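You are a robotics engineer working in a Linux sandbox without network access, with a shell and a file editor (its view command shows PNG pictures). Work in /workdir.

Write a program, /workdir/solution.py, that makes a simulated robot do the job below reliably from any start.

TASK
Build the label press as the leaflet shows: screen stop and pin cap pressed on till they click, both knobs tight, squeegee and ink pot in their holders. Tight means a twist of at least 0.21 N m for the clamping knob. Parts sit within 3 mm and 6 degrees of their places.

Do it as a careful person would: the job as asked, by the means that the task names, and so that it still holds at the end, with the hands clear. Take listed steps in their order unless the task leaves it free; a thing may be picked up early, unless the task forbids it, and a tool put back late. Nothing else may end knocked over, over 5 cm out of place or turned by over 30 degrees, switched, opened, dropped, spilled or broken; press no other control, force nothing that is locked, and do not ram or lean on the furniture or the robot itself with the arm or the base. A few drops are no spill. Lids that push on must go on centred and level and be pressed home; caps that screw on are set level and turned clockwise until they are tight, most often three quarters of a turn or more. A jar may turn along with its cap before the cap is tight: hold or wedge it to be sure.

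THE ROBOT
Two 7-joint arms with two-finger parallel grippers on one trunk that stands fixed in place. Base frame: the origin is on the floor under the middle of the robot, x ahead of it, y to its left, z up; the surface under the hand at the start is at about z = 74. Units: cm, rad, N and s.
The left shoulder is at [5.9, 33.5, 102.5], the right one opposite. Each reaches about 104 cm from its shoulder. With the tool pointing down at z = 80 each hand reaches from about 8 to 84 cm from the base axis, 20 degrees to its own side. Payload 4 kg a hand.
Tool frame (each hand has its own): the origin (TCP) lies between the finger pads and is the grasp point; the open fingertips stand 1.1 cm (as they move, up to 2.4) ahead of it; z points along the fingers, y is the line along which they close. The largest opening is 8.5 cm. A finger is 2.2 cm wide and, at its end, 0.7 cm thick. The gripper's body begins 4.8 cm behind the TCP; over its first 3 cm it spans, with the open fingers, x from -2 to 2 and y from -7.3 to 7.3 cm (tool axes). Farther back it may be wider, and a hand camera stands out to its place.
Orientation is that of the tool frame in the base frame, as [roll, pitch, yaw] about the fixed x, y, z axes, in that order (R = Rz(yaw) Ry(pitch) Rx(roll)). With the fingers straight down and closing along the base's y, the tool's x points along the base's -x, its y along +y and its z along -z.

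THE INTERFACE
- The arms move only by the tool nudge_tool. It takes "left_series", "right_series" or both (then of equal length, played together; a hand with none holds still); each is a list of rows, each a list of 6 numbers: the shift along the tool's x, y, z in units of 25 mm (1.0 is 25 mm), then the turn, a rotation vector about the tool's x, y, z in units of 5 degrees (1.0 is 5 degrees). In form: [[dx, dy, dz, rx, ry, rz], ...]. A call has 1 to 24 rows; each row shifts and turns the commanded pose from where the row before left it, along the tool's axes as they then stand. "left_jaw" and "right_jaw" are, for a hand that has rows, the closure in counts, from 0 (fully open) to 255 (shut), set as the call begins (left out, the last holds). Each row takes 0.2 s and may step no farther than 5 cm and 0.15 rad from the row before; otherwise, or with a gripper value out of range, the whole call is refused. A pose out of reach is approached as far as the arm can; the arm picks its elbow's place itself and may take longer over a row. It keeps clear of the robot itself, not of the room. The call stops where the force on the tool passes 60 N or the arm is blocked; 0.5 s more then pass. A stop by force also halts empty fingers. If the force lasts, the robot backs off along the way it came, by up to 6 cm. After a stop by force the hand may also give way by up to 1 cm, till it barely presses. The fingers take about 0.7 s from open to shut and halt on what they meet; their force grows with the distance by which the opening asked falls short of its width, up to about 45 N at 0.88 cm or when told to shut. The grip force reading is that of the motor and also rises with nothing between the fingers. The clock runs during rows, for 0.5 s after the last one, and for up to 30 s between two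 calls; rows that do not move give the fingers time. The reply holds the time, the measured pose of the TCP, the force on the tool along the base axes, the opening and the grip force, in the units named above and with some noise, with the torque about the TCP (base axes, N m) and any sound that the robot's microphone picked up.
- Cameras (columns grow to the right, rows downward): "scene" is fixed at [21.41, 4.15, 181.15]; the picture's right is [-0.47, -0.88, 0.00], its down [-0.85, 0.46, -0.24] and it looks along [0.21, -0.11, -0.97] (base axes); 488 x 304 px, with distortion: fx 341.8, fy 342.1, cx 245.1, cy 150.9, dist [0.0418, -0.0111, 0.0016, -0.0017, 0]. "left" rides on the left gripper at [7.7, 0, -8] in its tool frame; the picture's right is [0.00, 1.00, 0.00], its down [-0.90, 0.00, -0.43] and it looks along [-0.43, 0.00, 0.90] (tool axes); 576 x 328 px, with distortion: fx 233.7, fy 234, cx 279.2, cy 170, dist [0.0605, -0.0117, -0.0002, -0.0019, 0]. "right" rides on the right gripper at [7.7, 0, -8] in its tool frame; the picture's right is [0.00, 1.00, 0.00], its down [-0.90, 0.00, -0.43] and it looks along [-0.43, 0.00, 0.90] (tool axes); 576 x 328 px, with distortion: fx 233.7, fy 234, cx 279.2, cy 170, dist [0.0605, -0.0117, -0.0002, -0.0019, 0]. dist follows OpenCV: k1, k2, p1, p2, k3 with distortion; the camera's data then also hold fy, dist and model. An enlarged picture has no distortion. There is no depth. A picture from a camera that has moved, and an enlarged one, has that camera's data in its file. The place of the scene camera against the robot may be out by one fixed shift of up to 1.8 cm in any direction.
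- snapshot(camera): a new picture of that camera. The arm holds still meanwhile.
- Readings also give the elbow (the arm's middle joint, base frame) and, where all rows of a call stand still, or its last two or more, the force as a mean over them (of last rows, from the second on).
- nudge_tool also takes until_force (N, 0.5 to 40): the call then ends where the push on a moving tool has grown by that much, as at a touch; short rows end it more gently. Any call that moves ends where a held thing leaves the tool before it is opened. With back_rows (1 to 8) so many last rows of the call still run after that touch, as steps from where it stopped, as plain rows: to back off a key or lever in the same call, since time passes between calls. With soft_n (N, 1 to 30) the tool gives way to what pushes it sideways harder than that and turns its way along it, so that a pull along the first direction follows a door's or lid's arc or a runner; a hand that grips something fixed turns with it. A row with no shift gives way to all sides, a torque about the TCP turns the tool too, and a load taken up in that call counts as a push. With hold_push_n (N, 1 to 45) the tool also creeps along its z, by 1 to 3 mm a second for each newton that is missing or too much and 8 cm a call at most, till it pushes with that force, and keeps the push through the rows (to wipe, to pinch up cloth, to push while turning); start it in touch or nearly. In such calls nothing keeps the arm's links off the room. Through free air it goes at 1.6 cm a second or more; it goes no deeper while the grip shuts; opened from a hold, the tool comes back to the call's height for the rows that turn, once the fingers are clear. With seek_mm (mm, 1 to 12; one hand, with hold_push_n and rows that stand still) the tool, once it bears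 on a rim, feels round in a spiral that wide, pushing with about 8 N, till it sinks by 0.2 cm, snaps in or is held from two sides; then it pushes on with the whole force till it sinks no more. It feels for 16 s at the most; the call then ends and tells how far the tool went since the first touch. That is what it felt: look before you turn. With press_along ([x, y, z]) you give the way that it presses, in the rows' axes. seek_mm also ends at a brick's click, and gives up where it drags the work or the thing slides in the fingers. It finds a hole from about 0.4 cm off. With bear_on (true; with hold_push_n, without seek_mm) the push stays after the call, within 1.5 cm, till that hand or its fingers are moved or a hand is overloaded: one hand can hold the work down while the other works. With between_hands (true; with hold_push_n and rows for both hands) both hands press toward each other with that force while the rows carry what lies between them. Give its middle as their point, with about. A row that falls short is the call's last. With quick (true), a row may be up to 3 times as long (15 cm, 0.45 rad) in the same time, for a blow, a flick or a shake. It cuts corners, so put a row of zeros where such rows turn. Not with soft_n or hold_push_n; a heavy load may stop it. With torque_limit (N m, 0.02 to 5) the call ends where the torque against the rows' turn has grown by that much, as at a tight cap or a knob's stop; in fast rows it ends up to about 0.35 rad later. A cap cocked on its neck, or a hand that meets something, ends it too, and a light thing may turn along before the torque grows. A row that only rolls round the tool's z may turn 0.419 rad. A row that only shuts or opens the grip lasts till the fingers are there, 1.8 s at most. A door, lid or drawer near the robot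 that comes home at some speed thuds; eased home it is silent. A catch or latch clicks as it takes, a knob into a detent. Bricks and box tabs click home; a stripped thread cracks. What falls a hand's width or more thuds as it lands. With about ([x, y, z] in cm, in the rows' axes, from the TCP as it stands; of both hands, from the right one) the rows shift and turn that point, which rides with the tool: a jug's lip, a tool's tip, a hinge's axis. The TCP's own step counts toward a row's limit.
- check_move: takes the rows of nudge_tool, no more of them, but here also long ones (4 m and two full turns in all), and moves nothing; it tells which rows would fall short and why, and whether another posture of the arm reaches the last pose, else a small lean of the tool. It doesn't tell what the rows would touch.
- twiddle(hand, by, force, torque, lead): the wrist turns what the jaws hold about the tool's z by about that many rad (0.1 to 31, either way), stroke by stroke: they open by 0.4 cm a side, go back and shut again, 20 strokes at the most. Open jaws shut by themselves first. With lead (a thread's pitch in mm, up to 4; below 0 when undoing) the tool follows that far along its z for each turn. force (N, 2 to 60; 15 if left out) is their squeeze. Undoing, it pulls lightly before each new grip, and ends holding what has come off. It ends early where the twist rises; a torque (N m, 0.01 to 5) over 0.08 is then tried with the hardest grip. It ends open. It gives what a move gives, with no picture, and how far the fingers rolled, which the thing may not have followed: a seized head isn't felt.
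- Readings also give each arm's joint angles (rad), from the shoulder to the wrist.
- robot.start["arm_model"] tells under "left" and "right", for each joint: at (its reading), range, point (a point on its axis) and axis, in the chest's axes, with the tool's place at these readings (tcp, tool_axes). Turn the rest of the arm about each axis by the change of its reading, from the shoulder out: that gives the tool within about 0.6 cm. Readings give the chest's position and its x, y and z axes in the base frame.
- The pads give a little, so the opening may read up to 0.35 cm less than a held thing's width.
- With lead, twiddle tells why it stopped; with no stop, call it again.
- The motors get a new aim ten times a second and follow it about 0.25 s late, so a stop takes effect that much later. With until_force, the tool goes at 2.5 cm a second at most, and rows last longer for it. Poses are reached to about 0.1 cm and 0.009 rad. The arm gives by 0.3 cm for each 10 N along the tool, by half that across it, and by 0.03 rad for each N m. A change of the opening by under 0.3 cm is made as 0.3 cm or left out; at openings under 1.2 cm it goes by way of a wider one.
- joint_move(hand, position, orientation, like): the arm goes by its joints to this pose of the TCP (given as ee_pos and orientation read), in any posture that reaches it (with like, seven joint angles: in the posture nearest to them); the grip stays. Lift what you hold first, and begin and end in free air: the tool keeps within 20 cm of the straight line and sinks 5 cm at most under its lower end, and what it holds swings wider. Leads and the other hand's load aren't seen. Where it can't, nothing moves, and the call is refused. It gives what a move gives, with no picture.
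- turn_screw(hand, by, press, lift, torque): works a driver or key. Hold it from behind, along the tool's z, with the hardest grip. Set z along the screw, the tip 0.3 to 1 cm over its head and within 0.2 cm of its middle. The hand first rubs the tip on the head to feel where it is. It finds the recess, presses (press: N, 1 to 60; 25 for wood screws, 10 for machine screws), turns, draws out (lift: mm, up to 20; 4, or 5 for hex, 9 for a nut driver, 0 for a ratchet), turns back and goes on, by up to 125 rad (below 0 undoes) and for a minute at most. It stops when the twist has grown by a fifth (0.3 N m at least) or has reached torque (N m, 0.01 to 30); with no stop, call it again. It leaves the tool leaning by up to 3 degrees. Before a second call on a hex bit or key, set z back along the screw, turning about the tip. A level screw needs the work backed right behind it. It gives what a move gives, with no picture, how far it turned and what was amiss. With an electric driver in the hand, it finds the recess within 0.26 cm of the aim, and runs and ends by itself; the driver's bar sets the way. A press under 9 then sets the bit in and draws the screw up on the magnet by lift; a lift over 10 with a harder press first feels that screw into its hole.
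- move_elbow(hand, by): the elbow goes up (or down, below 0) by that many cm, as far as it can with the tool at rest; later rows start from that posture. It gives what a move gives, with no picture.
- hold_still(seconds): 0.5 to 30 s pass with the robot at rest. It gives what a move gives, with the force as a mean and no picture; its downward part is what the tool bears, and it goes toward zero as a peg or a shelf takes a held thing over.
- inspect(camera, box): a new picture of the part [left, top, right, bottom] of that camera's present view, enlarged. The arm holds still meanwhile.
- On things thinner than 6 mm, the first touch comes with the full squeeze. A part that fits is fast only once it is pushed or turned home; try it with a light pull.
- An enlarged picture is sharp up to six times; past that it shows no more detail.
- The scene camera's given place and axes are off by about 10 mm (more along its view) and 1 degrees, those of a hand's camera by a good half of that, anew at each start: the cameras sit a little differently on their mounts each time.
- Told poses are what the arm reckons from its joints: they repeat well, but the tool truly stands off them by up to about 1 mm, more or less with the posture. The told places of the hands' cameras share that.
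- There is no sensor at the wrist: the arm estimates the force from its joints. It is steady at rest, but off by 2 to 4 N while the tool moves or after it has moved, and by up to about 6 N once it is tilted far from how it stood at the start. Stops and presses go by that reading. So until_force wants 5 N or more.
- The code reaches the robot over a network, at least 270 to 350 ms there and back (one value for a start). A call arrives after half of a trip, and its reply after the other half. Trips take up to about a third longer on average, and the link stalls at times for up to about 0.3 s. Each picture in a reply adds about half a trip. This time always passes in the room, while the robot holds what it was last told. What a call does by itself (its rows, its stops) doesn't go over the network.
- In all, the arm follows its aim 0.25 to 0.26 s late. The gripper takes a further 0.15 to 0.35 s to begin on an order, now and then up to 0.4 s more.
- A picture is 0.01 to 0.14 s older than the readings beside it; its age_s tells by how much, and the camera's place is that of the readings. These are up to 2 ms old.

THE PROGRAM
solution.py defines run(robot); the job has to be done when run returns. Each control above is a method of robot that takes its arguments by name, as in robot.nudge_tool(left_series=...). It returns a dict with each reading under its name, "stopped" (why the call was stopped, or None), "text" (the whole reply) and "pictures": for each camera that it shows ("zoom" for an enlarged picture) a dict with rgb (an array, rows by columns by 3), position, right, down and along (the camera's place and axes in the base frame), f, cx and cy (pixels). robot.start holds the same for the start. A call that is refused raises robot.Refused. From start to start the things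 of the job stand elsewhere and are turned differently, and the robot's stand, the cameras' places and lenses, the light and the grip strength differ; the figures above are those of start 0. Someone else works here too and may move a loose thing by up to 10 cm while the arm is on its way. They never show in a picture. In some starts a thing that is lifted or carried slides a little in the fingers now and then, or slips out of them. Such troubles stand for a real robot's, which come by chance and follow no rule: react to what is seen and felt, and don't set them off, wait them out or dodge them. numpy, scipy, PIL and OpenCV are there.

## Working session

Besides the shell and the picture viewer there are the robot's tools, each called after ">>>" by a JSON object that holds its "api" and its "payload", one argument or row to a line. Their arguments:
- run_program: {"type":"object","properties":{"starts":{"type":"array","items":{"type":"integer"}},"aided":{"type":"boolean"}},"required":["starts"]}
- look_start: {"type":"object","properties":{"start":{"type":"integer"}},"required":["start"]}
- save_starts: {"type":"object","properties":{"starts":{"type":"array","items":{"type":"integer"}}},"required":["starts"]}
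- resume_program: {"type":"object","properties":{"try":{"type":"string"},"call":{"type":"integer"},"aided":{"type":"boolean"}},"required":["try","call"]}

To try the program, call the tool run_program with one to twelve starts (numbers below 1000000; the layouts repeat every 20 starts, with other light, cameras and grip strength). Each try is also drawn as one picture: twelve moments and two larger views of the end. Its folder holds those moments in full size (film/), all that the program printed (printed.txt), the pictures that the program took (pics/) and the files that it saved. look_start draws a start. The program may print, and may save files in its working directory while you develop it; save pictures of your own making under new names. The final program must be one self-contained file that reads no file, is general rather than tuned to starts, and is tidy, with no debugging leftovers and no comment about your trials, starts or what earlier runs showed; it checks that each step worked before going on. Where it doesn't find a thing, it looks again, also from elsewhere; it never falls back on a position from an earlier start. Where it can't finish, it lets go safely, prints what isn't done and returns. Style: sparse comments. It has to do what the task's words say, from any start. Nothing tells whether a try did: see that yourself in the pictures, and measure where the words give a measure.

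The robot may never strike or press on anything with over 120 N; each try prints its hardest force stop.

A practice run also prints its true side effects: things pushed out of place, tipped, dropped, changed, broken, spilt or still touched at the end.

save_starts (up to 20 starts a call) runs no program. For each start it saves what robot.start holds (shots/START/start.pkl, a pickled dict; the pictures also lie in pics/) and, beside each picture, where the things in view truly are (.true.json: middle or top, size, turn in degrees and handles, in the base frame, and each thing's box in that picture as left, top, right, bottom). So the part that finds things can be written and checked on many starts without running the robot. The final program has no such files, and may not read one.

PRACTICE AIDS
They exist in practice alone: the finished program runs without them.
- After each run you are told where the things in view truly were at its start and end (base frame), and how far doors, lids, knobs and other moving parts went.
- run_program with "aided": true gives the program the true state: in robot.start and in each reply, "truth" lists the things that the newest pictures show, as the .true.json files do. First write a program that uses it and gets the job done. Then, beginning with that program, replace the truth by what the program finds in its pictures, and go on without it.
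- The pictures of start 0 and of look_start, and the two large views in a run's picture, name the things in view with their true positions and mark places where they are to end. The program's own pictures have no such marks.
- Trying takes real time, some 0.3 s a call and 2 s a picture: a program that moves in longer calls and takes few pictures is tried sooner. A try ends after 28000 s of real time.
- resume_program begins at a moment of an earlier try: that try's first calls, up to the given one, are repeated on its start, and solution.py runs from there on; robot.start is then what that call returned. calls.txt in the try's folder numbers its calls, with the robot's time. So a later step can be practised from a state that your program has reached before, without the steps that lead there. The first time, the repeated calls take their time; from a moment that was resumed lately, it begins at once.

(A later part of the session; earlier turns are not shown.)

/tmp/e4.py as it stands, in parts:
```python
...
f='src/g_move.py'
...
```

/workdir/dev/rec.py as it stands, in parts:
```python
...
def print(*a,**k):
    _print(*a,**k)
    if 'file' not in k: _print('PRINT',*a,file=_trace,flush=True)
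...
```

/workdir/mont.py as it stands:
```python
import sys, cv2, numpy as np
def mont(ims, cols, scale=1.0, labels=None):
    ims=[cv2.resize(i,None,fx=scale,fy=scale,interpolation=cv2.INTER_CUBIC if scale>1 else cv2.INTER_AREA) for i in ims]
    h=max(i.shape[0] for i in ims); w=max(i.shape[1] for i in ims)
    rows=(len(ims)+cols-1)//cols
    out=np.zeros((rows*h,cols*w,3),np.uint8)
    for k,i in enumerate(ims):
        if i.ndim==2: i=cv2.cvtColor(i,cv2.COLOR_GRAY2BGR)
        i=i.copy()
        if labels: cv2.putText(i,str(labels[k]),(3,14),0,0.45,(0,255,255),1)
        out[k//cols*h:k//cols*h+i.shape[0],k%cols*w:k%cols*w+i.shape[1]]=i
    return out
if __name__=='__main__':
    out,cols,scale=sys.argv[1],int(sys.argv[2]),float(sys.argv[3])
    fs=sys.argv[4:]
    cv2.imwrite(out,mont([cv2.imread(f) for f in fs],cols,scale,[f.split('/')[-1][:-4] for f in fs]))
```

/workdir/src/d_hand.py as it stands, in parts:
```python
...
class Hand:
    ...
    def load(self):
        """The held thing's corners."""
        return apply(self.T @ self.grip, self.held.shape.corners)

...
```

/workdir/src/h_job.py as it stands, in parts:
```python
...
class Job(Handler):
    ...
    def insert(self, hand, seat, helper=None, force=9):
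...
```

View /workdir/view/a.png

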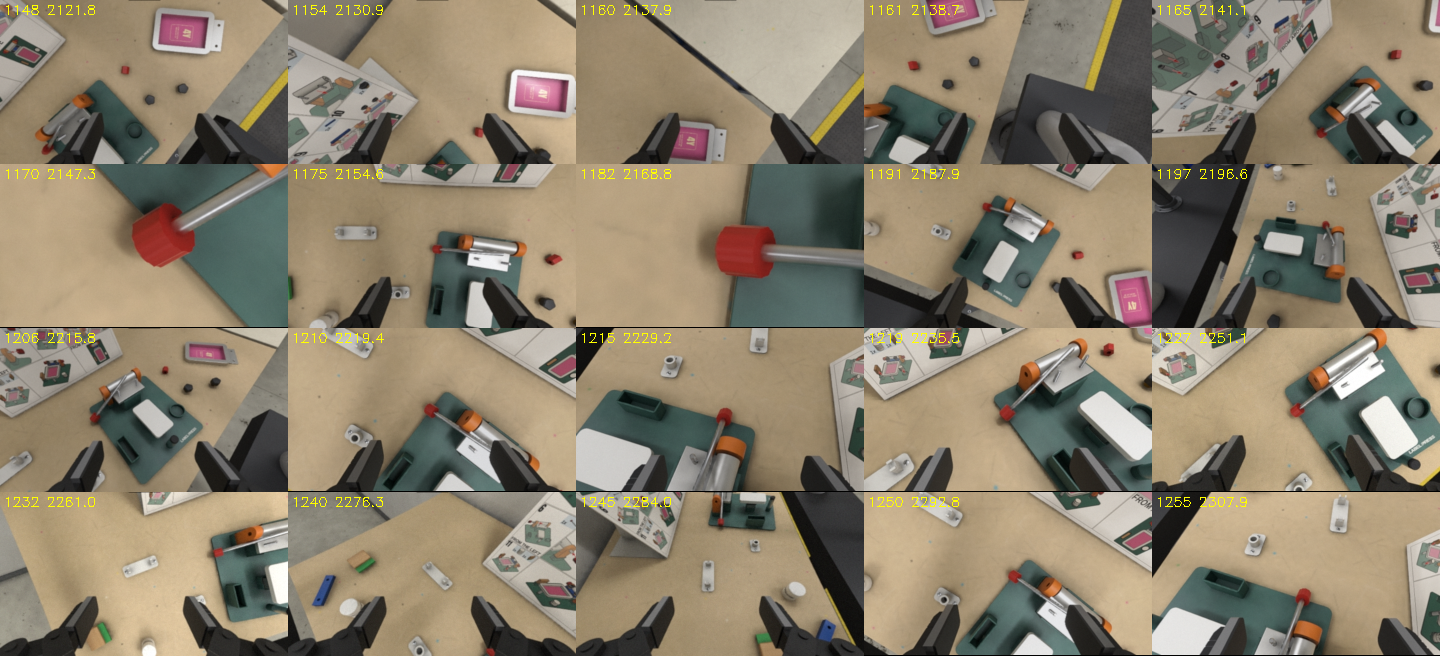

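```bash
cd /workdir && ls runs/030_start407/pics | grep png | sed -n '4,8p;150,152p' | tr '\n' ' '; cat > /tmp/pv.py <<'E'
import glob,json,re,cv2,sys,os
sys.path.insert(0,'/workdir')
from mont import mont
d='/workdir/runs/'+sys.argv[1]; a,b,cols,scale=int(sys.argv[2]),int(sys.argv[3]),int(sys.argv[4]),float(sys.argv[5])
calls={int(l.split()[0]):l.split() for l in open(d+'/calls.txt') if l[0].isdigit()}
fs=sorted(glob.glob(d+'/pics/*.png'),key=lambda f:int(os.path.basename(f).split('_')[0]))[3:]
pc=[n for n,c in calls.items() if c[3] in('snapshot','inspect')]
sel=[(n,f) for n,f in zip(pc,fs) if a<=n<=b][:30]
print(' '.join(f"{n}:{json.load(open(f[:-3]+'json'))['position']}" for n,f in sel))
cv2.imwrite('/workdir/view/a.png',mont([cv2.imread(f) for n,f in sel],cols,scale,[f'{n} {calls[n][1]}' for n,f in sel]))
E
python3 /tmp/pv.py 030_start407 1125 1260 5 0.5; sed -n '1135,1215p' runs/030_start407/calls.txt | awk '{printf "%s:%s:%s ",$1,$2,substr($4,1,3)}'
```

```text
010_left.png 016_left.png 026_right.png 032_right.png 038_right.png 1551_right.png 1555_right.png 1560_right.png 1127:[35.2, -34.29, 90.09] 1128:[35.21, -34.29, 90.1] 1130:[35.19, -34.35, 88.88] 1131:[35.21, -34.34, 88.89] 1138:[35.01, -34.39, 93.74] 1139:[35.01, -34.39, 93.74] 1148:[41.38, 33.52, 93.98] 1154:[41.46, 33.65, 94.08] 1160:[47.43, 27.42, 107.34] 1161:[47.43, 27.43, 107.34] 1165:[44.55, 28.78, 98.76] 1170:[35.14, 19.08, 96.21] 1175:[37.53, 40.38, 96.21] 1182:[40.25, 28.85, 99.25] 1191:[35.9, 43.11, 83.23] 1197:[35.87, 42.76, 83.27] 1206:[38.53, -2.13, 108.07] 1210:[38.56, -2.27, 110.98] 1215:[45.28, -17.33, 106.77] 1219:[28.89, 2.52, 109.15] 1227:[53.79, 15.04, 115.74] 1232:[29.81, 18.08, 115.87] 1240:[53.94, -20.06, 115.99] 1245:[53.98, -55.26, 115.99] 1250:[30.02, -58.13, 115.9] 1255:[30.03, -20.14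, 115.9]
1135:2102.7:nud 1136:2103.9:nud 1137:2105.4:nud 1138:2105.7:sna 1139:2106.2:ins 1140:2107.5:che 1141:2111.1:nud 1142:2111.4:che 1143:2111.7:che 1144:2119.2:joi 1145:2119.5:che 1146:2121.3:nud 1147:2121.5:che 1148:2121.8:ins 1149:2123.7:nud 1150:2125.8:nud 1151:2127.9:nud 1152:2129.3:nud 1153:2130.7:nud 1154:2130.9:ins 1155:2132.0:che 1156:2133.9:nud 1157:2134.2:che 1158:2134.5:che 1159:2137.7:nud 1160:2137.9:sna 1161:2138.7:ins 1162:2139.4:che 1163:2139.6:che 1164:2140.8:nud 1165:2141.1:ins 1166:2141.5:che 1167:2141.8:che 1168:2145.4:nud 1169:2147.0:mov 1170:2147.3:ins 1171:2147.7:che 1172:2148.0:che 1173:2148.3:che 1174:2154.3:nud 1175:2154.6:ins 1176:2155.0:che 1177:2159.0:nud 1178:2159.2:che 1179:2166.8:joi 1180:2167.1:che 1181:2168.5:nud 1182:2168.8:ins 1183:2174.2:che 1184:2179.5:nud 1185:2179.8:che 1186:2180.1:che 1187:2185.3:joi 1188:2185.5:che 1189:2187.3:nud 1190:2187.6:che 1191:2187.9:ins 1192:2189.7:nud 1193:2191.9:nud 1194:2193.8:nud 1195:2194.9:nud 1196:2196.3:nud 1197:2196.6:ins 1198:2197.4:che 1199:2202.9:nud 1200:2203.2:che 1201:2207.5:nud 1202:2207.8:che 1203:2214.2:joi 1204:2214.5:che 1205:2215.5:nud 1206:2215.8:sna 1207:2216.5:che 1208:2216.8:che 1209:2219.1:nud 1210:2219.4:sna 1211:2219.8:che 1212:2227.5:joi 1213:2227.7:che 1214:2228.9:nud 1215:2229.2:sna 
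```

View /workdir/view/a.png

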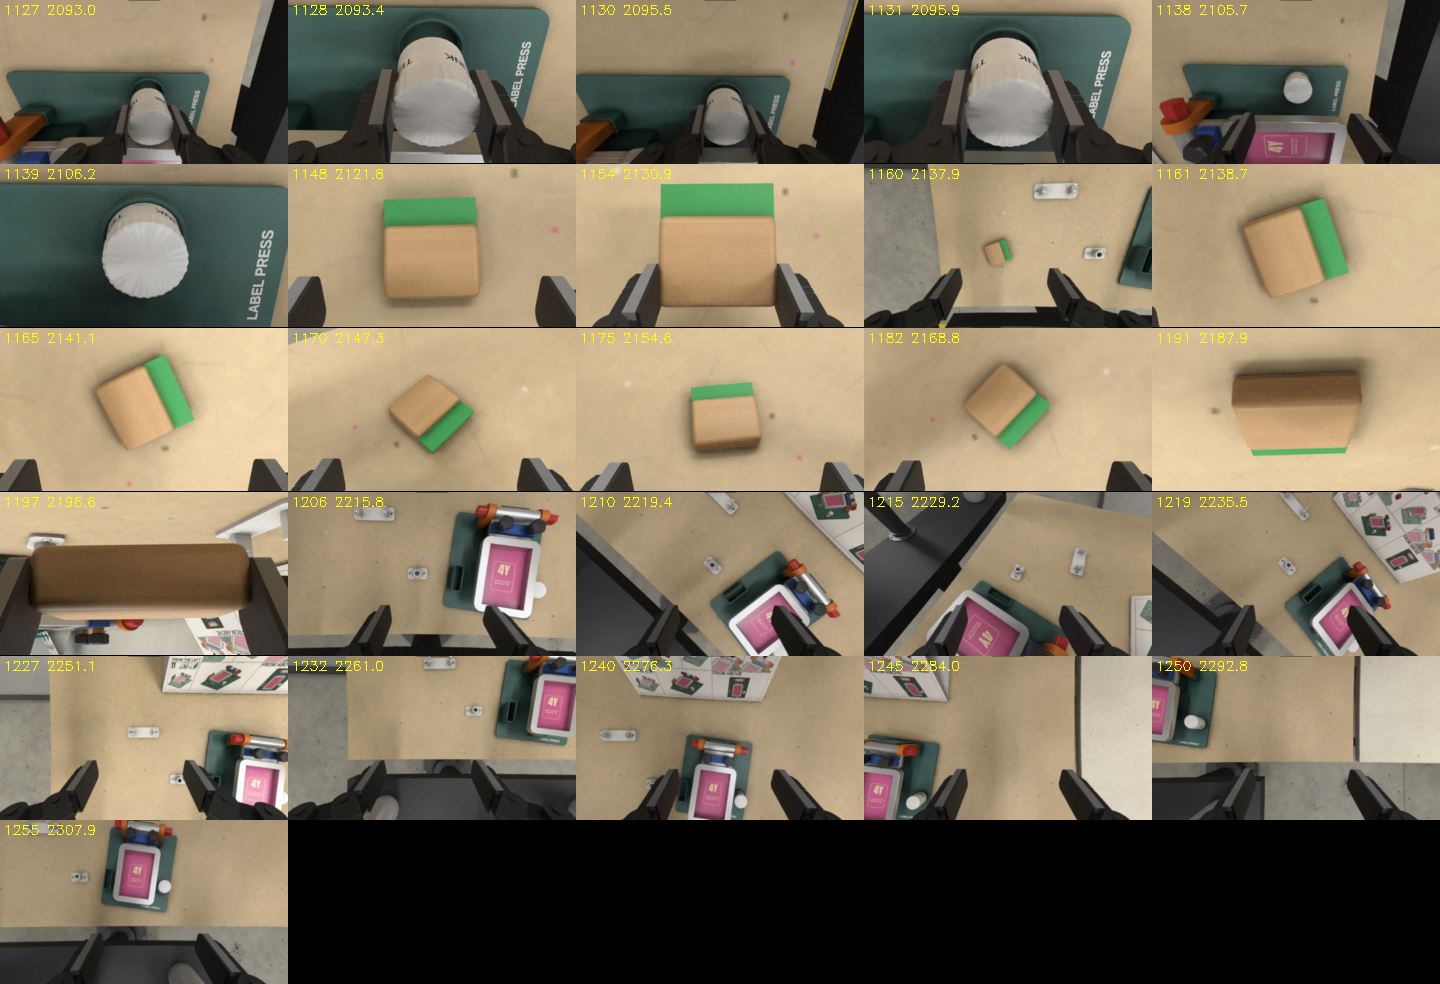

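```bash
cd /workdir && cmp solution.py /tmp/final_030.py && echo same && wc -l solution.py src/*.py && ls runs | tail -5 && ls runs/030
```

```text
same
  2622 solution.py
   196 src/a_geom.py
   218 src/b_models.py
   256 src/c_fit.py
   367 src/c_hunt.py
   383 src/d_hand.py
   148 src/e_plan.py
   344 src/f_scene.py
   174 src/g_move.py
   565 src/h_job.py
  5273 total
030_start408
030_start412
030_start413
030_start414
030_start416ls: cannot access 'runs/030': No such file or directory
```

```bash
cd /workdir && cat src/h_job.py
```

```text
# ---------------------------------------------------------------- the job

class Seat:
    """A part's place on the base, the way that it goes in and how deep. A free part may stand at any turn."""

    def __init__(self, kind, place, depth, way=-Z, on_head=False, free=False, drop=0.0, slack=0.45):
        self.kind, self.place, self.depth, self.way = kind, frame(place), depth, way
        self.on_head, self.free, self.drop, self.slack = on_head, free, drop, slack
        self.thing, self.done = None, False

    def allows(self, off):
        along = off[:3] @ self.way
        return abs(along) < self.slack and norm(off[:3] - along * self.way) < 0.45 and norm(off[3:]) < 0.1


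HEAD_PLACE = frame((0, HINGE_Y, 5.3))
GIVE = 1.1  # how far the arm yields before the base slides


def seats():
    return [Seat(STOP, (0, -10.7, PLATE), 1.6, free=True), Seat(POST, (0, -3.2, PLATE), 1.8), Seat(PLATEN, (0, -3.2, 3.8), 1.0),
            *(Seat(BLOCK, (x, HINGE_Y, PLATE), 1.8) for x in (-5.35, 5.35)), Seat(HEAD, HEAD_PLACE[:3, 3], 2.9),
            Seat(PIN, (-6.22, HINGE_Y, HINGE_Z), 13.65, X, free=True, slack=3.4),
            Seat(CAP, (6.25, HINGE_Y, HINGE_Z), 1.3, -X, free=True, slack=0.7),
            Seat(SCREEN, (0, -1.6, 6.1), 2.6, on_head=True), Seat(BAR, (0, 7, 6.5), 2.2, on_head=True, drop=0.5),
            *(Seat(KNOB, (x, 7, 7.6), 1.1, on_head=True, free=True, drop=0.45, slack=0.85) for x in (-3, 3)),
            Seat(POT, (8.9, -5, PLATE), 1.2, free=True), Seat(SQUEEGEE, (-9.3, -5, PLATE), 3.0)]


class Job(Handler):
    def __init__(self, robot):
        super().__init__(robot)
        self.seats, self.tried, self.failures = seats(), None, []

    def seat(self, kind):
        return next(seat for seat in self.seats if seat.kind is kind)

    def part(self, kind):
        return self.seat(kind).thing

    def goal(self, seat, near=None):
        """Where the part belongs; of the poses that are alike, the one nearest to near."""
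        T = (self.part(HEAD).T @ inv(HEAD_PLACE) if seat.on_head else self.base.T) @ seat.place
        if near is None:
            return T
        T = max(T @ seat.kind.alike, key=lambda P: np.trace(P[:3, :3].T @ near[:3, :3]))
        if seat.free:
            axis = np.abs(seat.way)
            T = T @ spin(axis * (rotvec(T[:3, :3].T @ near[:3, :3]) @ axis))
        return T

    def way(self, seat):
        return self.base.T[:3, :3] @ seat.way

    def register(self, hand, views):
        """Corrects the hand's pose by the look of the base, so that both are known in the same terms."""
        prior = np.array([0.2, 0.2, 0.1, 0.005, 0.005, 0.01])
        fit = settle(BASE.shape, self.base.T, views, prior, (span(0.6), span(0.6), span(0.15, 0.15)), self.bodies([self.base]),
                     frame(views[0].eye))
        note("register", gap(self.base.T, fit.T).round(3), round(fit.support, 2), round(fit.count))  #dev
        if fit.count < 60:
            return
        if fit.support < (0.28 if fit.count > 250 else 0.18):
            raise Shifted("the base is not where it was")
        move = self.base.T @ inv(fit.T)
        hand.offset = move @ hand.offset
        for view in views:
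            view.told = move @ view.told
        if fit.support > 0.45 and fit.count > 300:
            hand.usual = hand.usual + (apply(hand.offset, self.base.mid) - self.base.mid - hand.usual) * (0.3, 0.3, 0)

    def follow_head(self, views):
        """The head has some play on its blocks, and what lies on it goes along."""
        head = self.part(HEAD)
        prior = np.array([0.2, 0.15, 0.03, 0.005, 0.005, 0.01])
        home = self.base.T @ HEAD_PLACE
        fit = settle(head.shape, nudged(home, gap(home, head.T) * (1, 1, 0, 0, 0, 0.5)), views, prior, (span(0.4), span(0.3), [0]),
                     self.near(head.mid, 12, [head, self.base]))
        note("head", gap(HEAD_PLACE, inv(self.base.T) @ fit.T).round(3), round(fit.support, 2), round(fit.count))  #dev
        if fit.count > 60 and fit.support > 0.3:
            move = nudged(home, gap(home, fit.T) * (1, 1, 0, 0, 0, 1)) @ inv(head.T)
            for thing in [head] + [seat.thing for seat in self.seats if seat.on_head and seat.thing]:
                thing.T = move @ thing.T

    def look(self, hand, seat, points, margin=1.5):
        """The whole view and an enlargement of these points, in the base's terms."""
        views = [hand.picture(), hand.picture(points, margin)]
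        self.register(hand, views)
        if seat.on_head:
            self.follow_head(views)
        return views

    def aim(self, hand, seat, back):
        """The tool's pose that holds the part so far before its place."""
        return shifted(self.goal(seat, hand.T @ hand.grip), -self.way(seat) * back) @ inv(hand.grip)

    def short(self, hand, seat):
        """How far the held part still has to go."""
        short = (self.aim(hand, seat, 0) @ hand.grip - hand.T @ hand.grip)[:3, 3] @ self.way(seat)
        note("short", round(short, 2))  #dev
        return short

    def hands_toward(self, way):
        """The hands that can work from this side of the base without crossing the other."""
        return [hand for hand in self.hands if hand.side * way[1] > -0.4]

    def approach(self, seat):
        """The poses that the part passes on its way in."""
        goal, way = self.goal(seat), self.way(seat)
        backs = seat.depth + 2, seat.depth / 2 + 0.5, seat.drop
        return [shifted(goal, -way * backs[0] + Z * 3), *(shifted(goal, -way * back) for back in backs)]

    def handicaps(self, seat):
        """Costs, for each hand and grasp, of being the one that fits the part."""
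        fit = self.hands_toward(-self.way(seat))
        costs = np.array([[20 * (hand not in fit) + 3 * max(0, self.failures.count((seat.kind, hand)) - 1)] for hand in self.hands])
        if seat.kind is CAP:
            # The other hand needs reach and room at the far end of the pin.
            pokes = self.pokes(self.end_of(self.seat(PIN)), -self.way(seat))[0]
            costs = costs + [[3 * np.isinf(self.other(hand).arm.ease(pokes)[0]).mean()] for hand in self.hands]
            return costs + [0.15 * (apply(G, hand_corners(2.5)[1]) @ seat.way).max() for G in grasps_of(CAP)[0]]
        return costs

    def present(self, seat):
        """Brings a part before its seat."""
        way = self.way(seat)
        plan = self.fetch(seat.kind, self.approach(seat), self.handicaps(seat))
        hand = plan.hand
        home = plan.target @ inv(hand.grip)
        stops = [shifted(home, -way * (seat.depth + 2 - seat.drop))]
        if seat.kind is PIN:
            # From where the pin sets out, its hand's camera does not see the base.
            stops = [shifted(home, Z * 4.5 - way * 2), shifted(stops[0], Z * 3), stops[0]]
        self.tried = plan
        hand.travel(stops[0], then=[*stops[1:], home])
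        if stops[1:]:
            self.look(hand, seat, self.base.corners)
            for T in stops[1:]:
                hand.check(hand.line(T))
        return hand

    def line_up(self, hand, seat, helper=None):
        for _ in range(4):
            points = np.r_[hand.load, hand.load + self.way(seat) * 3]
            self.regard(hand, [self.look(eye, seat, points, 1.0)[1] for eye in (helper, hand) if eye])
            tool = self.aim(hand, seat, seat.depth + 0.7)
            off = apply(tool @ hand.grip, seat.kind.shape.corners) - hand.load
            note("line up", gap(hand.T @ hand.grip, tool @ hand.grip).round(3))  #dev
            if norm(gap(hand.T, tool)[3:]) > 0.6:
                raise Trouble(f"the {seat.kind.name} has turned in the fingers")
            hand.check(hand.line(tool, 1.0))
            if np.linalg.norm(off, axis=1).max() < 0.3:
                return

    def advance(self, hand, seat, back, force):
        """Pushes the part on till it is so far before its place, feeling for the hole where it sticks."""
        offset, strayed = hand.offset, np.zeros(3)
        for seek in (3, 4, None):
            hand.push(self.aim(hand, seat, back - 0.12), force)
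            if self.short(hand, seat) < back + 0.22:
                return True
            if seek is None:
                break
            hand.bear(self.way(seat), force + 3, seek_mm=seek)
            strayed += self.aside(hand, seat)
            if norm(strayed) > 0.9:
                break
            if self.short(hand, seat) < back + 0.26:
                return True
            hand.offset = shifted(offset, strayed)
        hand.offset = offset
        return False

    def aside(self, hand, seat):
        """The shift across the way that would put the held part on its line."""
        d, way = (self.aim(hand, seat, 0) @ hand.grip - hand.T @ hand.grip)[:3, 3], self.way(seat)
        return d - way * (d @ way)

    def sidle(self, hand, seat):
        """The head is a close fit between its blocks, so one end dips in first and leans on its block."""
        for x, z, roll in ((-0.3, 0.6, 0.11), (-0.3, -0.1, 0.11), (0.2, -0.1, 0.11), (0.2, -1.0, 0), (0, -1.2, 0)):
            if hand.push(self.goal(seat) @ frame((x, 0, seat.depth + z), rot(Y * roll)) @ inv(hand.grip), 9)["stopped"]:
                break

    def draw_back(self, hand, seat):
        hand.line(shifted(hand.T, -self.way(seat) * max(0.5, seat.depth + 2 - self.short(hand, seat))), 1.0, until_force=25)
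        hand.check()

    def insert(self, hand, seat, helper=None, force=9):
        for _ in range(3):
            self.line_up(hand, seat, helper)
            if seat.kind is HEAD:
                self.sidle(hand, seat)
            if self.advance(hand, seat, seat.drop, force):
                return
            self.draw_back(hand, seat)
        raise Trouble(f"the {seat.kind.name} does not go in")

    def release(self, hand, seat):
        thing = hand.held
        self.let_go(hand, 0.6)
        thing.T, thing.fitted, seat.thing = self.goal(seat, thing.T), True, thing

    def examine(self, seat, views):
        """How far the part is off its place, in the base's axes, and how much the pictures speak for that or against it."""
        thing = seat.thing
        back = np.arange(0.6 if seat.way[0] else 0, -min(seat.depth, 3) - 0.3, -0.12)
        reach = [span(0.24, 0.12) if k == 0 else k * back for k in (self.way(seat) @ thing.T[:3, :3]).round()]
        turns = [spin(Z * a) for a in np.radians(range(0, 72, 8))] if seat.kind is KNOB else [np.eye(4)]
        fit = settle(thing.shape, thing.T, views, np.array([0.12, 0.12, 0.15, 0.02, 0.02, 0.03]), reach,
                     self.near(thing.mid, 10, [thing]), turns=turns)
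        off = gap(inv(self.base.T) @ self.goal(seat, fit.T), inv(self.base.T) @ fit.T)
        note("examine", thing.name, off.round(3), round(fit.support, 2), round(fit.count), round(fit.weakest, 2), 0)  #dev
        proof = (fit.weakest - 0.25) * (fit.count > 40)
        if seat.on_head and proof > 0.05 and norm(off[:3]) < 0.5:
            thing.T = nudged(thing.T, gap(thing.T, fit.T) * (1, 1, 0, 0, 0, 1))
        return off, proof

    def offsets(self, seat, hand=None):
        """Examines the part from where the hand stands, then from other sides."""
        if hand:
            hand.set_jaw(OPEN)
            yield self.examine(seat, self.look(hand, seat, seat.thing.corners))
        point = apply(seat.thing.T, seat.kind.pinches[0][0])
        for hand in self.look_round(point, 26, hand):
            yield self.examine(seat, self.look(hand, seat, seat.thing.corners))

    def confirm(self, seat, hand=None):
        """Looks at a part that has been let go till the case is clear. One that is not in its place counts as loose again."""
        total = 0.0
        for off, proof in self.offsets(seat, hand):
            total += proof if seat.allows(off) else -min(abs(proof), 0.15)
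            if not -0.35 < total < 0.1:
                break
        if total <= 0:
            self.forget(seat.thing, True)
            seat.thing = None
            raise Trouble(f"the {seat.kind.name} is not in its place")

    def end_of(self, seat):
        """Where the outer end of the pin or of its cap belongs."""
        return apply(self.goal(seat), (-1.9 if seat.kind is PIN else 2.16, 0, 0))

    def shove(self, seat, short, beyond):
        """Pushes on the end of the pin or of its cap with the shut fingers."""
        way, end = self.way(seat), self.end_of(seat)
        hand = min(self.hands_toward(-way), key=lambda hand: norm((end - way * 20 - hand.arm.shoulder)[:2]))
        self.poke(hand, end - way * short, way)
        start = hand.T
        hand.push(shifted(start, way * (2 + short + beyond)), 14)
        hand.line(start, 1.0)
        hand.line(shifted(hand.T, Z * HOVER), 2.5)

    def centre_pin(self):
        """The pin can stand off along its axis, for the blocks can lean."""
        pin, cap, lead = self.seat(PIN), self.seat(CAP), 0.0
        for attempt, within in enumerate((0.16, 0.18, 0.2, 0.28)):
            seen = list(itertools.islice((off[0] for off, proof in self.offsets(pin) if proof > 0), 2))
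            off = np.mean(seen) if seen else 0.0
            note("centre pin", np.round(seen, 2))  #dev
            if abs(off) < within or (off > 0 and cap.thing is None):
                return
            if attempt < 3:
                lead = np.clip(lead - 0.8 * off * bool(attempt), -0.5, 0.5)
                self.shove(*((pin, -off, lead) if off < 0 else (cap, off, -lead)))
        raise Trouble("the hinge pin stays off its middle")

    def pokes(self, point, way):
        """Poses with the shut fingers 2 cm before the point, ready to push it along the way, and their costs."""
        tips = np.array([(x, y, fingertip(0)) for x in (-1.1, 1.1) for y in (-0.7, 0.7)])
        poses, costs = [], []
        for yaw, lean, roll in itertools.product(np.radians(range(0, 360, 30)), np.radians([0, 20, 40, 60]), np.radians(range(0, 360, 90))):
            R = rot(Z * (heading(self.base.T) + yaw)) @ rot(-Y * lean) @ DOWN @ rot(Z * roll)
            reach = tips @ R.T @ way
            if R[:, 2] @ way > -0.01 and abs(R[:, 1] @ way) < 0.6:
                poses.append(frame(point - way * 2 - R @ tips[reach > reach.max() - 0.05].mean(0), R))
                costs.append(2 * abs(R[:, 1] @ way) + abs(lean - (0.35 if abs(way[2]) < 0.5 else 0)))
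        return poses, np.array(costs)

    def poke(self, hand, point, way, alone=True):
        if not self.view_from(hand, *self.pokes(point, way), alone, 0.0, 0.3, way * 3):
            raise Trouble("the fingers can't get there to push")

    def watch(self, hand, point, axis):
        """Brings the hand's camera to a low view of the point, across the axis."""
        across = math.atan2(axis[1], axis[0]) + math.pi / 2
        ways = list(itertools.product((22, 30), (0, math.pi), np.radians([0, -25, 25, -45, 45]),
                                      np.radians([65, 55, 45]), np.radians([0, 90, 180, 270])))
        poses = [hand.looking(point, distance, across + side + swerve, tilt, roll) for distance, side, swerve, tilt, roll in ways]
        costs = [distance / 30 + 1.5 * abs(swerve) + 2 * (1.2 - tilt) for distance, _, swerve, tilt, _ in ways]
        return self.view_from(hand, poses, np.array(costs), False)

    def fit_plain(self, seat):
        hand = self.present(seat)
        self.insert(hand, seat)
        self.release(hand, seat)
        return hand

    def holds_fast(self, hand, seat):
        """Tries the held part with a light pull."""
        start = hand.T
        fast = bool(hand.push(shifted(start, -self.way(seat) * 1.5), 6)["stopped"])
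        if fast:
            hand.line(start, 0.5)
        return fast

    def fit_stop(self, seat):
        hand, snaps = self.present(seat), self.snaps
        self.insert(hand, seat)
        for force in (22, 32, 42):
            if self.snaps <= snaps:
                hand.bear(-Z, force, 6)
        hand.bear(-Z, 1.5, 5)
        self.short(hand, seat)  #dev
        if self.snaps <= snaps and not self.holds_fast(hand, seat):
            raise Trouble("the screen stop does not click")
        self.release(hand, seat)
        return hand

    def slide_base(self, way, by):
        """Takes the base by its pillar and slides it along."""
        tools = [self.base.T @ frame((0, 6.4, 3.2 + fingertip(6)), rot(Z * yaw) @ DOWN) for yaw in (math.pi / 2, -math.pi / 2)]
        hand = self.stand_over(tools, 8)
        tool = min(tools, key=lambda T: norm(gap(T, hand.T)[3:]))
        self.register(hand, [hand.picture()])
        hand.check(hand.line(tool, 1.5, until_force=9))
        hand.set_jaw(0)
        hand.line(shifted(tool, way * (by + GIVE)), 0.3, rest=3)
        hand.line(shifted(hand.T, -way * GIVE), 0.5)
        hand.set_jaw(OPEN)
        self.move_base(shifted(self.base.T, way * (gap(tool, hand.T)[:3] @ way)))
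        hand.line(shifted(hand.T, Z * 8), 2)
        self.find_base_again()

    def pin_has_room(self, by):
        """Whether the pin could be put in, were the base so much farther along the pin's way."""
        pin, sketch = self.seat(PIN), copy.copy(self)
        sketch.things = [self.base, *(Thing(seat.kind, self.goal(seat)) for seat in self.seats if seat.kind in (BLOCK, HEAD)),
                         *(Thing(LEAFLET, shifted(leaflet.T, -self.way(pin) * by)) for leaflet in self.loose(LEAFLET))]
        planner = Planner(sketch, Thing(PIN, self.goal(pin)))
        return any(planner.options(hand, self.approach(pin), 0.7, 0.02)[0].min() < 3 for hand in self.hands_toward(-self.way(pin)))

    def clear_way(self):
        """Slides the bare base along, should the leaflet stand where the pin has to set out."""
        for spare in (0.5, 0.3, 0.2):
            by = next((by for by in np.arange(0, 9, 0.25) if self.pin_has_room(by - spare)), 0)
            note("clear way", by)  #dev
            if not by:
                return
            self.slide_base(self.way(self.seat(PIN)), by + 0.3)

    def fit_pin(self, seat):
        way, hand = self.way(seat), self.present(seat)
        helper = self.other(hand)
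        self.insert(hand, seat, helper if self.watch(helper, self.goal(seat)[:3, 3] - way * 4, way) else None, 12)
        self.park(helper)
        self.release(hand, seat)
        return hand

    def squeeze(self, hands, way, by, **options):
        """Moves the two hands toward each other, the first along the way, each by so much."""
        n = max(1, round(abs(by) / 0.05)) if by > 0 else 3
        rows = [[[*(sign * way @ hand.T[:3, :3] * by / n / 2.5).tolist(), 0, 0, 0]] * n for hand, sign in zip(hands, (1, -1))]
        self.call("nudge_tool", **{f"{hand.name}_series": series for hand, series in zip(hands, rows)}, **options)
        for hand in hands:
            hand.reckon([])
        return np.mean([-sign * way @ hand.reading("force") for hand, sign in zip(hands, (1, -1))])

    def fit_cap(self, seat):
        """The other hand backs the pin while the cap is pressed on."""
        way, hand = self.way(seat), self.present(seat)
        backer, snaps = self.other(hand), self.snaps
        self.poke(backer, self.end_of(self.seat(PIN)), -way, False)
        backing = shifted(backer.T, -way * 1.95)
        backer.line(backing, 0.25, until_force=7)
        try:
            self.insert(hand, seat)
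            force = self.squeeze((hand, backer), way, 0)
            for _ in range(7):
                if self.snaps <= snaps and force < 36:
                    force = self.squeeze((hand, backer), way, 0.4)
                    note("squeeze", round(force, 1))  #dev
            self.short(hand, seat)  #dev
            for _ in range(4):
                if force > 4:
                    force = self.squeeze((hand, backer), way, -0.035 * force)
                    note("ease", round(force, 1))  #dev
            if self.snaps <= snaps and not self.holds_fast(hand, seat):
                raise Trouble("the pin cap does not click")
            self.release(hand, seat)
            backer.line(backing, 0.25, until_force=10)
        except Trouble:
            if hand.held:
                self.draw_back(hand, seat)
                hand.grip = hand.grip @ END_FOR_END  # it may have been offered with its closed end
            raise
        finally:
            backer.line(shifted(backer.T, way * 2.5), 1.0)
        self.park(backer)
        return hand

    def fit_screen(self, seat):
        hand = self.present(seat)
        self.insert(hand, seat)
        square = self.base.T @ seat.place
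        square[2, 3] = (hand.T @ hand.grip)[2, 3]
        hand.push(square @ inv(hand.grip), 7)
        self.release(hand, seat)
        return hand

    def fit_knob(self, seat):
        hand = self.present(seat)
        self.insert(hand, seat, force=6)
        self.twiddle(hand, 6)
        self.release(hand, seat)
        return hand

    def twiddle(self, hand, angle):
        reply = self.call("twiddle", hand=hand.name, by=angle, torque=0.35, lead=0.8)
        hand.reckon([])
        return reply

    def stand_over(self, tools, rise):
        """Brings a hand to the easiest of these poses, but so much higher."""
        for hand in sorted(self.hands, key=lambda hand: (hand.parked, norm((tools[0][:3, 3] - hand.arm.shoulder)[:2]))):
            costs = np.array([0 if hand.parked else 0.2 * norm(gap(hand.T, T)[3:]) for T in tools])
            if self.view_from(hand, [shifted(T, Z * rise) for T in tools], costs, ahead=-Z * rise):
                return hand
        raise Trouble("neither hand can get over the press")

    def is_tight(self, hand):
        """Whether the knob between the open fingers withstands a twist well over the one that counts as tight."""
        for limit, turn in ((0.45, 0.3), (0.3, 0.6)):
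            hand.set_jaw(0)
            if hand.opening < 2.2:
                raise Trouble("the knob is not between the fingers")
            stopped = hand.play([[0, 0, 0, 0, 0, turn]] * round(3.6 / turn), torque_limit=limit)["stopped"]
            hand.set_jaw(4.6)
            if "torque" in str(stopped):
                return True
        return False

    def tighten(self, seat):
        grasps = [frame((0, 0, 3.6), rot(Z * yaw) @ DOWN) for yaw in np.radians(range(0, 360, 15))]
        hand = self.stand_over([self.goal(seat) @ G for G in grasps], 5)
        grasp = min(grasps, key=lambda G: norm(gap(self.goal(seat) @ G, hand.T)[3:]))
        self.look(hand, seat, self.part(HEAD).corners)
        tool, rolled = self.goal(seat) @ grasp, 0
        hand.check(hand.line(shifted(tool, Z * 2.5), jaw=4.8, rest=2))
        hand.check(hand.line(tool, 1.0, until_force=12))
        for _ in range(7):
            reply = self.twiddle(hand, 16)
            rolled += reply.get("fingers rolled", 12)
            lap = max((0, 1), key=lambda lap: hand.roll_room(swing(hand.T, tool, lap)))
            hand.check(hand.line(tool, 1.0, 4.6, lap=lap, until_force=12))
            if (reply["stopped"] or rolled > 45) and self.is_tight(hand):
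                hand.line(shifted(hand.T, Z * HOVER), 2.5)
                return hand
        raise Trouble("the knob does not get tight")

    def square_up(self, seat):
        """The hinge has play. A pinch on the screen's side, where that belongs, brings it to the middle."""
        place, screen = self.base.T @ seat.place, seat.thing
        grasps = [frame((x, y, 0.45 + fingertip(1.6)), rot(Z * yaw) @ DOWN)
                  for x in (5.2, -5.2) for y in (-0.5, -3) for yaw in (math.pi / 2, -math.pi / 2)]
        planner, lead = Planner(self, screen), 0.0
        grasps = [G for G in grasps if planner.room(place @ G, 3.0, 0.2)]
        for attempt in range(4):
            hand = self.stand_over([place @ G for G in grasps], 9)
            views = self.look(hand, seat, screen.corners, 0.5)
            fit = settle(screen.shape, place, views, np.array([0.3, 0.3, 0.05, 0.02, 0.01, 0.05]), (span(0.7), span(0.3), [0]),
                         self.bodies([screen]), turns=[spin(Z * a) for a in span(0.06, 0.015)])
            off = (inv(place) @ fit.T)[0, 3]
            note("square", gap(np.eye(4), inv(place) @ fit.T).round(3), round(fit.support, 2), round(fit.count))  #dev
            if fit.support > 0.25:
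                screen.T = nudged(place, gap(place, fit.T) * (1, 1, 0, 0, 0, 1))
            if fit.support < 0.25 or abs(off) < (0.12, 0.15, 0.18, 0.28)[attempt]:
                return
            if attempt < 3:
                lead = np.clip(lead - off * (0.7 if attempt else 0.2), -0.3, 0.3)
                tool = place @ frame((lead, 0, 0)) @ min(grasps, key=lambda G: norm(gap(shifted(place @ G, Z * 9), hand.T)))
                hand.check(hand.line(shifted(tool, Z * 2.5), jaw=3.4, rest=2))
                hand.check(hand.line(tool, 1.0, until_force=9))
                hand.set_jaw(0)
                hand.set_jaw(3.0)
                hand.line(shifted(hand.T, Z * 4), 2)
        raise Trouble("the screen stays off its middle")

    def fit(self, seat):
        steps = {STOP: self.fit_stop, PIN: self.fit_pin, CAP: self.fit_cap, SCREEN: self.fit_screen, KNOB: self.fit_knob}
        if seat.thing is None:
            self.confirm(seat, steps.get(seat.kind, self.fit_plain)(seat))
        elif seat.kind is not KNOB:
            self.confirm(seat)
        if seat.kind in (PIN, CAP):
            self.centre_pin()
        if seat.kind is KNOB:
            self.confirm(seat, self.tighten(seat))
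            if all(other.done for other in self.seats if other.kind is KNOB and other is not seat):
                self.square_up(self.seat(SCREEN))
                self.centre_pin()

    def recover(self, trouble):
        """Empties the hands. A sort of part that has failed twice is looked at anew, as it may have been mistaken."""
        plan, self.tried = self.tried, None
        for hand in self.hands:
            self.unload(hand)
        if plan:
            self.shun(plan)
            kind = plan.key[0]
            self.failures.append((kind, plan.hand))
            for thing in self.loose(kind) if self.failures.count((kind, plan.hand)) > 1 else ():
                self.forget(thing, True)
        if isinstance(trouble, Shifted):
            self.find_base_again()

    def persist(self, step, *arguments):
        """Tries a step till it works, clearing up between the tries."""
        trouble = None
        for _ in range(7):
            checkpoint(self)  #dev
            try:
                if trouble:
                    self.recover(trouble)
                self.tried = None
                return step(*arguments)
            except Lost:
                raise
            except (Trouble, self.robot.Refused, ValueError, IndexError, np.linalg.LinAlgError, cv2.error) as new:
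                print(new)
                note(_tb.format_exc()) if not isinstance(new, Trouble) else None  #dev
                trouble = new
        raise trouble

    def build(self):
        if not self.surveyed:
            self.persist(self.survey)
            self.persist(self.clear_way)
        for seat in self.seats:
            if not seat.done:
                if seat.kind is SCREEN and self.upset:
                    self.persist(self.fit, self.seat(PLATEN))  # whatever fell may have knocked it off
                self.persist(self.fit, seat)
                seat.done = True

    def stand_clear(self):
        for step, hand in itertools.product((self.unload, self.park), self.hands):
            try:
                step(hand)
            except (Trouble, self.robot.Refused) as trouble:
                print(trouble)


def run(robot):
    job = Job(robot)
    try:
        job.build()
    except Exception as trouble:
        print("Stopping:", trouble)
        note(_tb.format_exc())  #dev
    job.stand_clear()
    left = [seat.kind.name for seat in job.seats if not seat.done]
    print("Not done: " + ", ".join(left) if left else "The press is built.")
```

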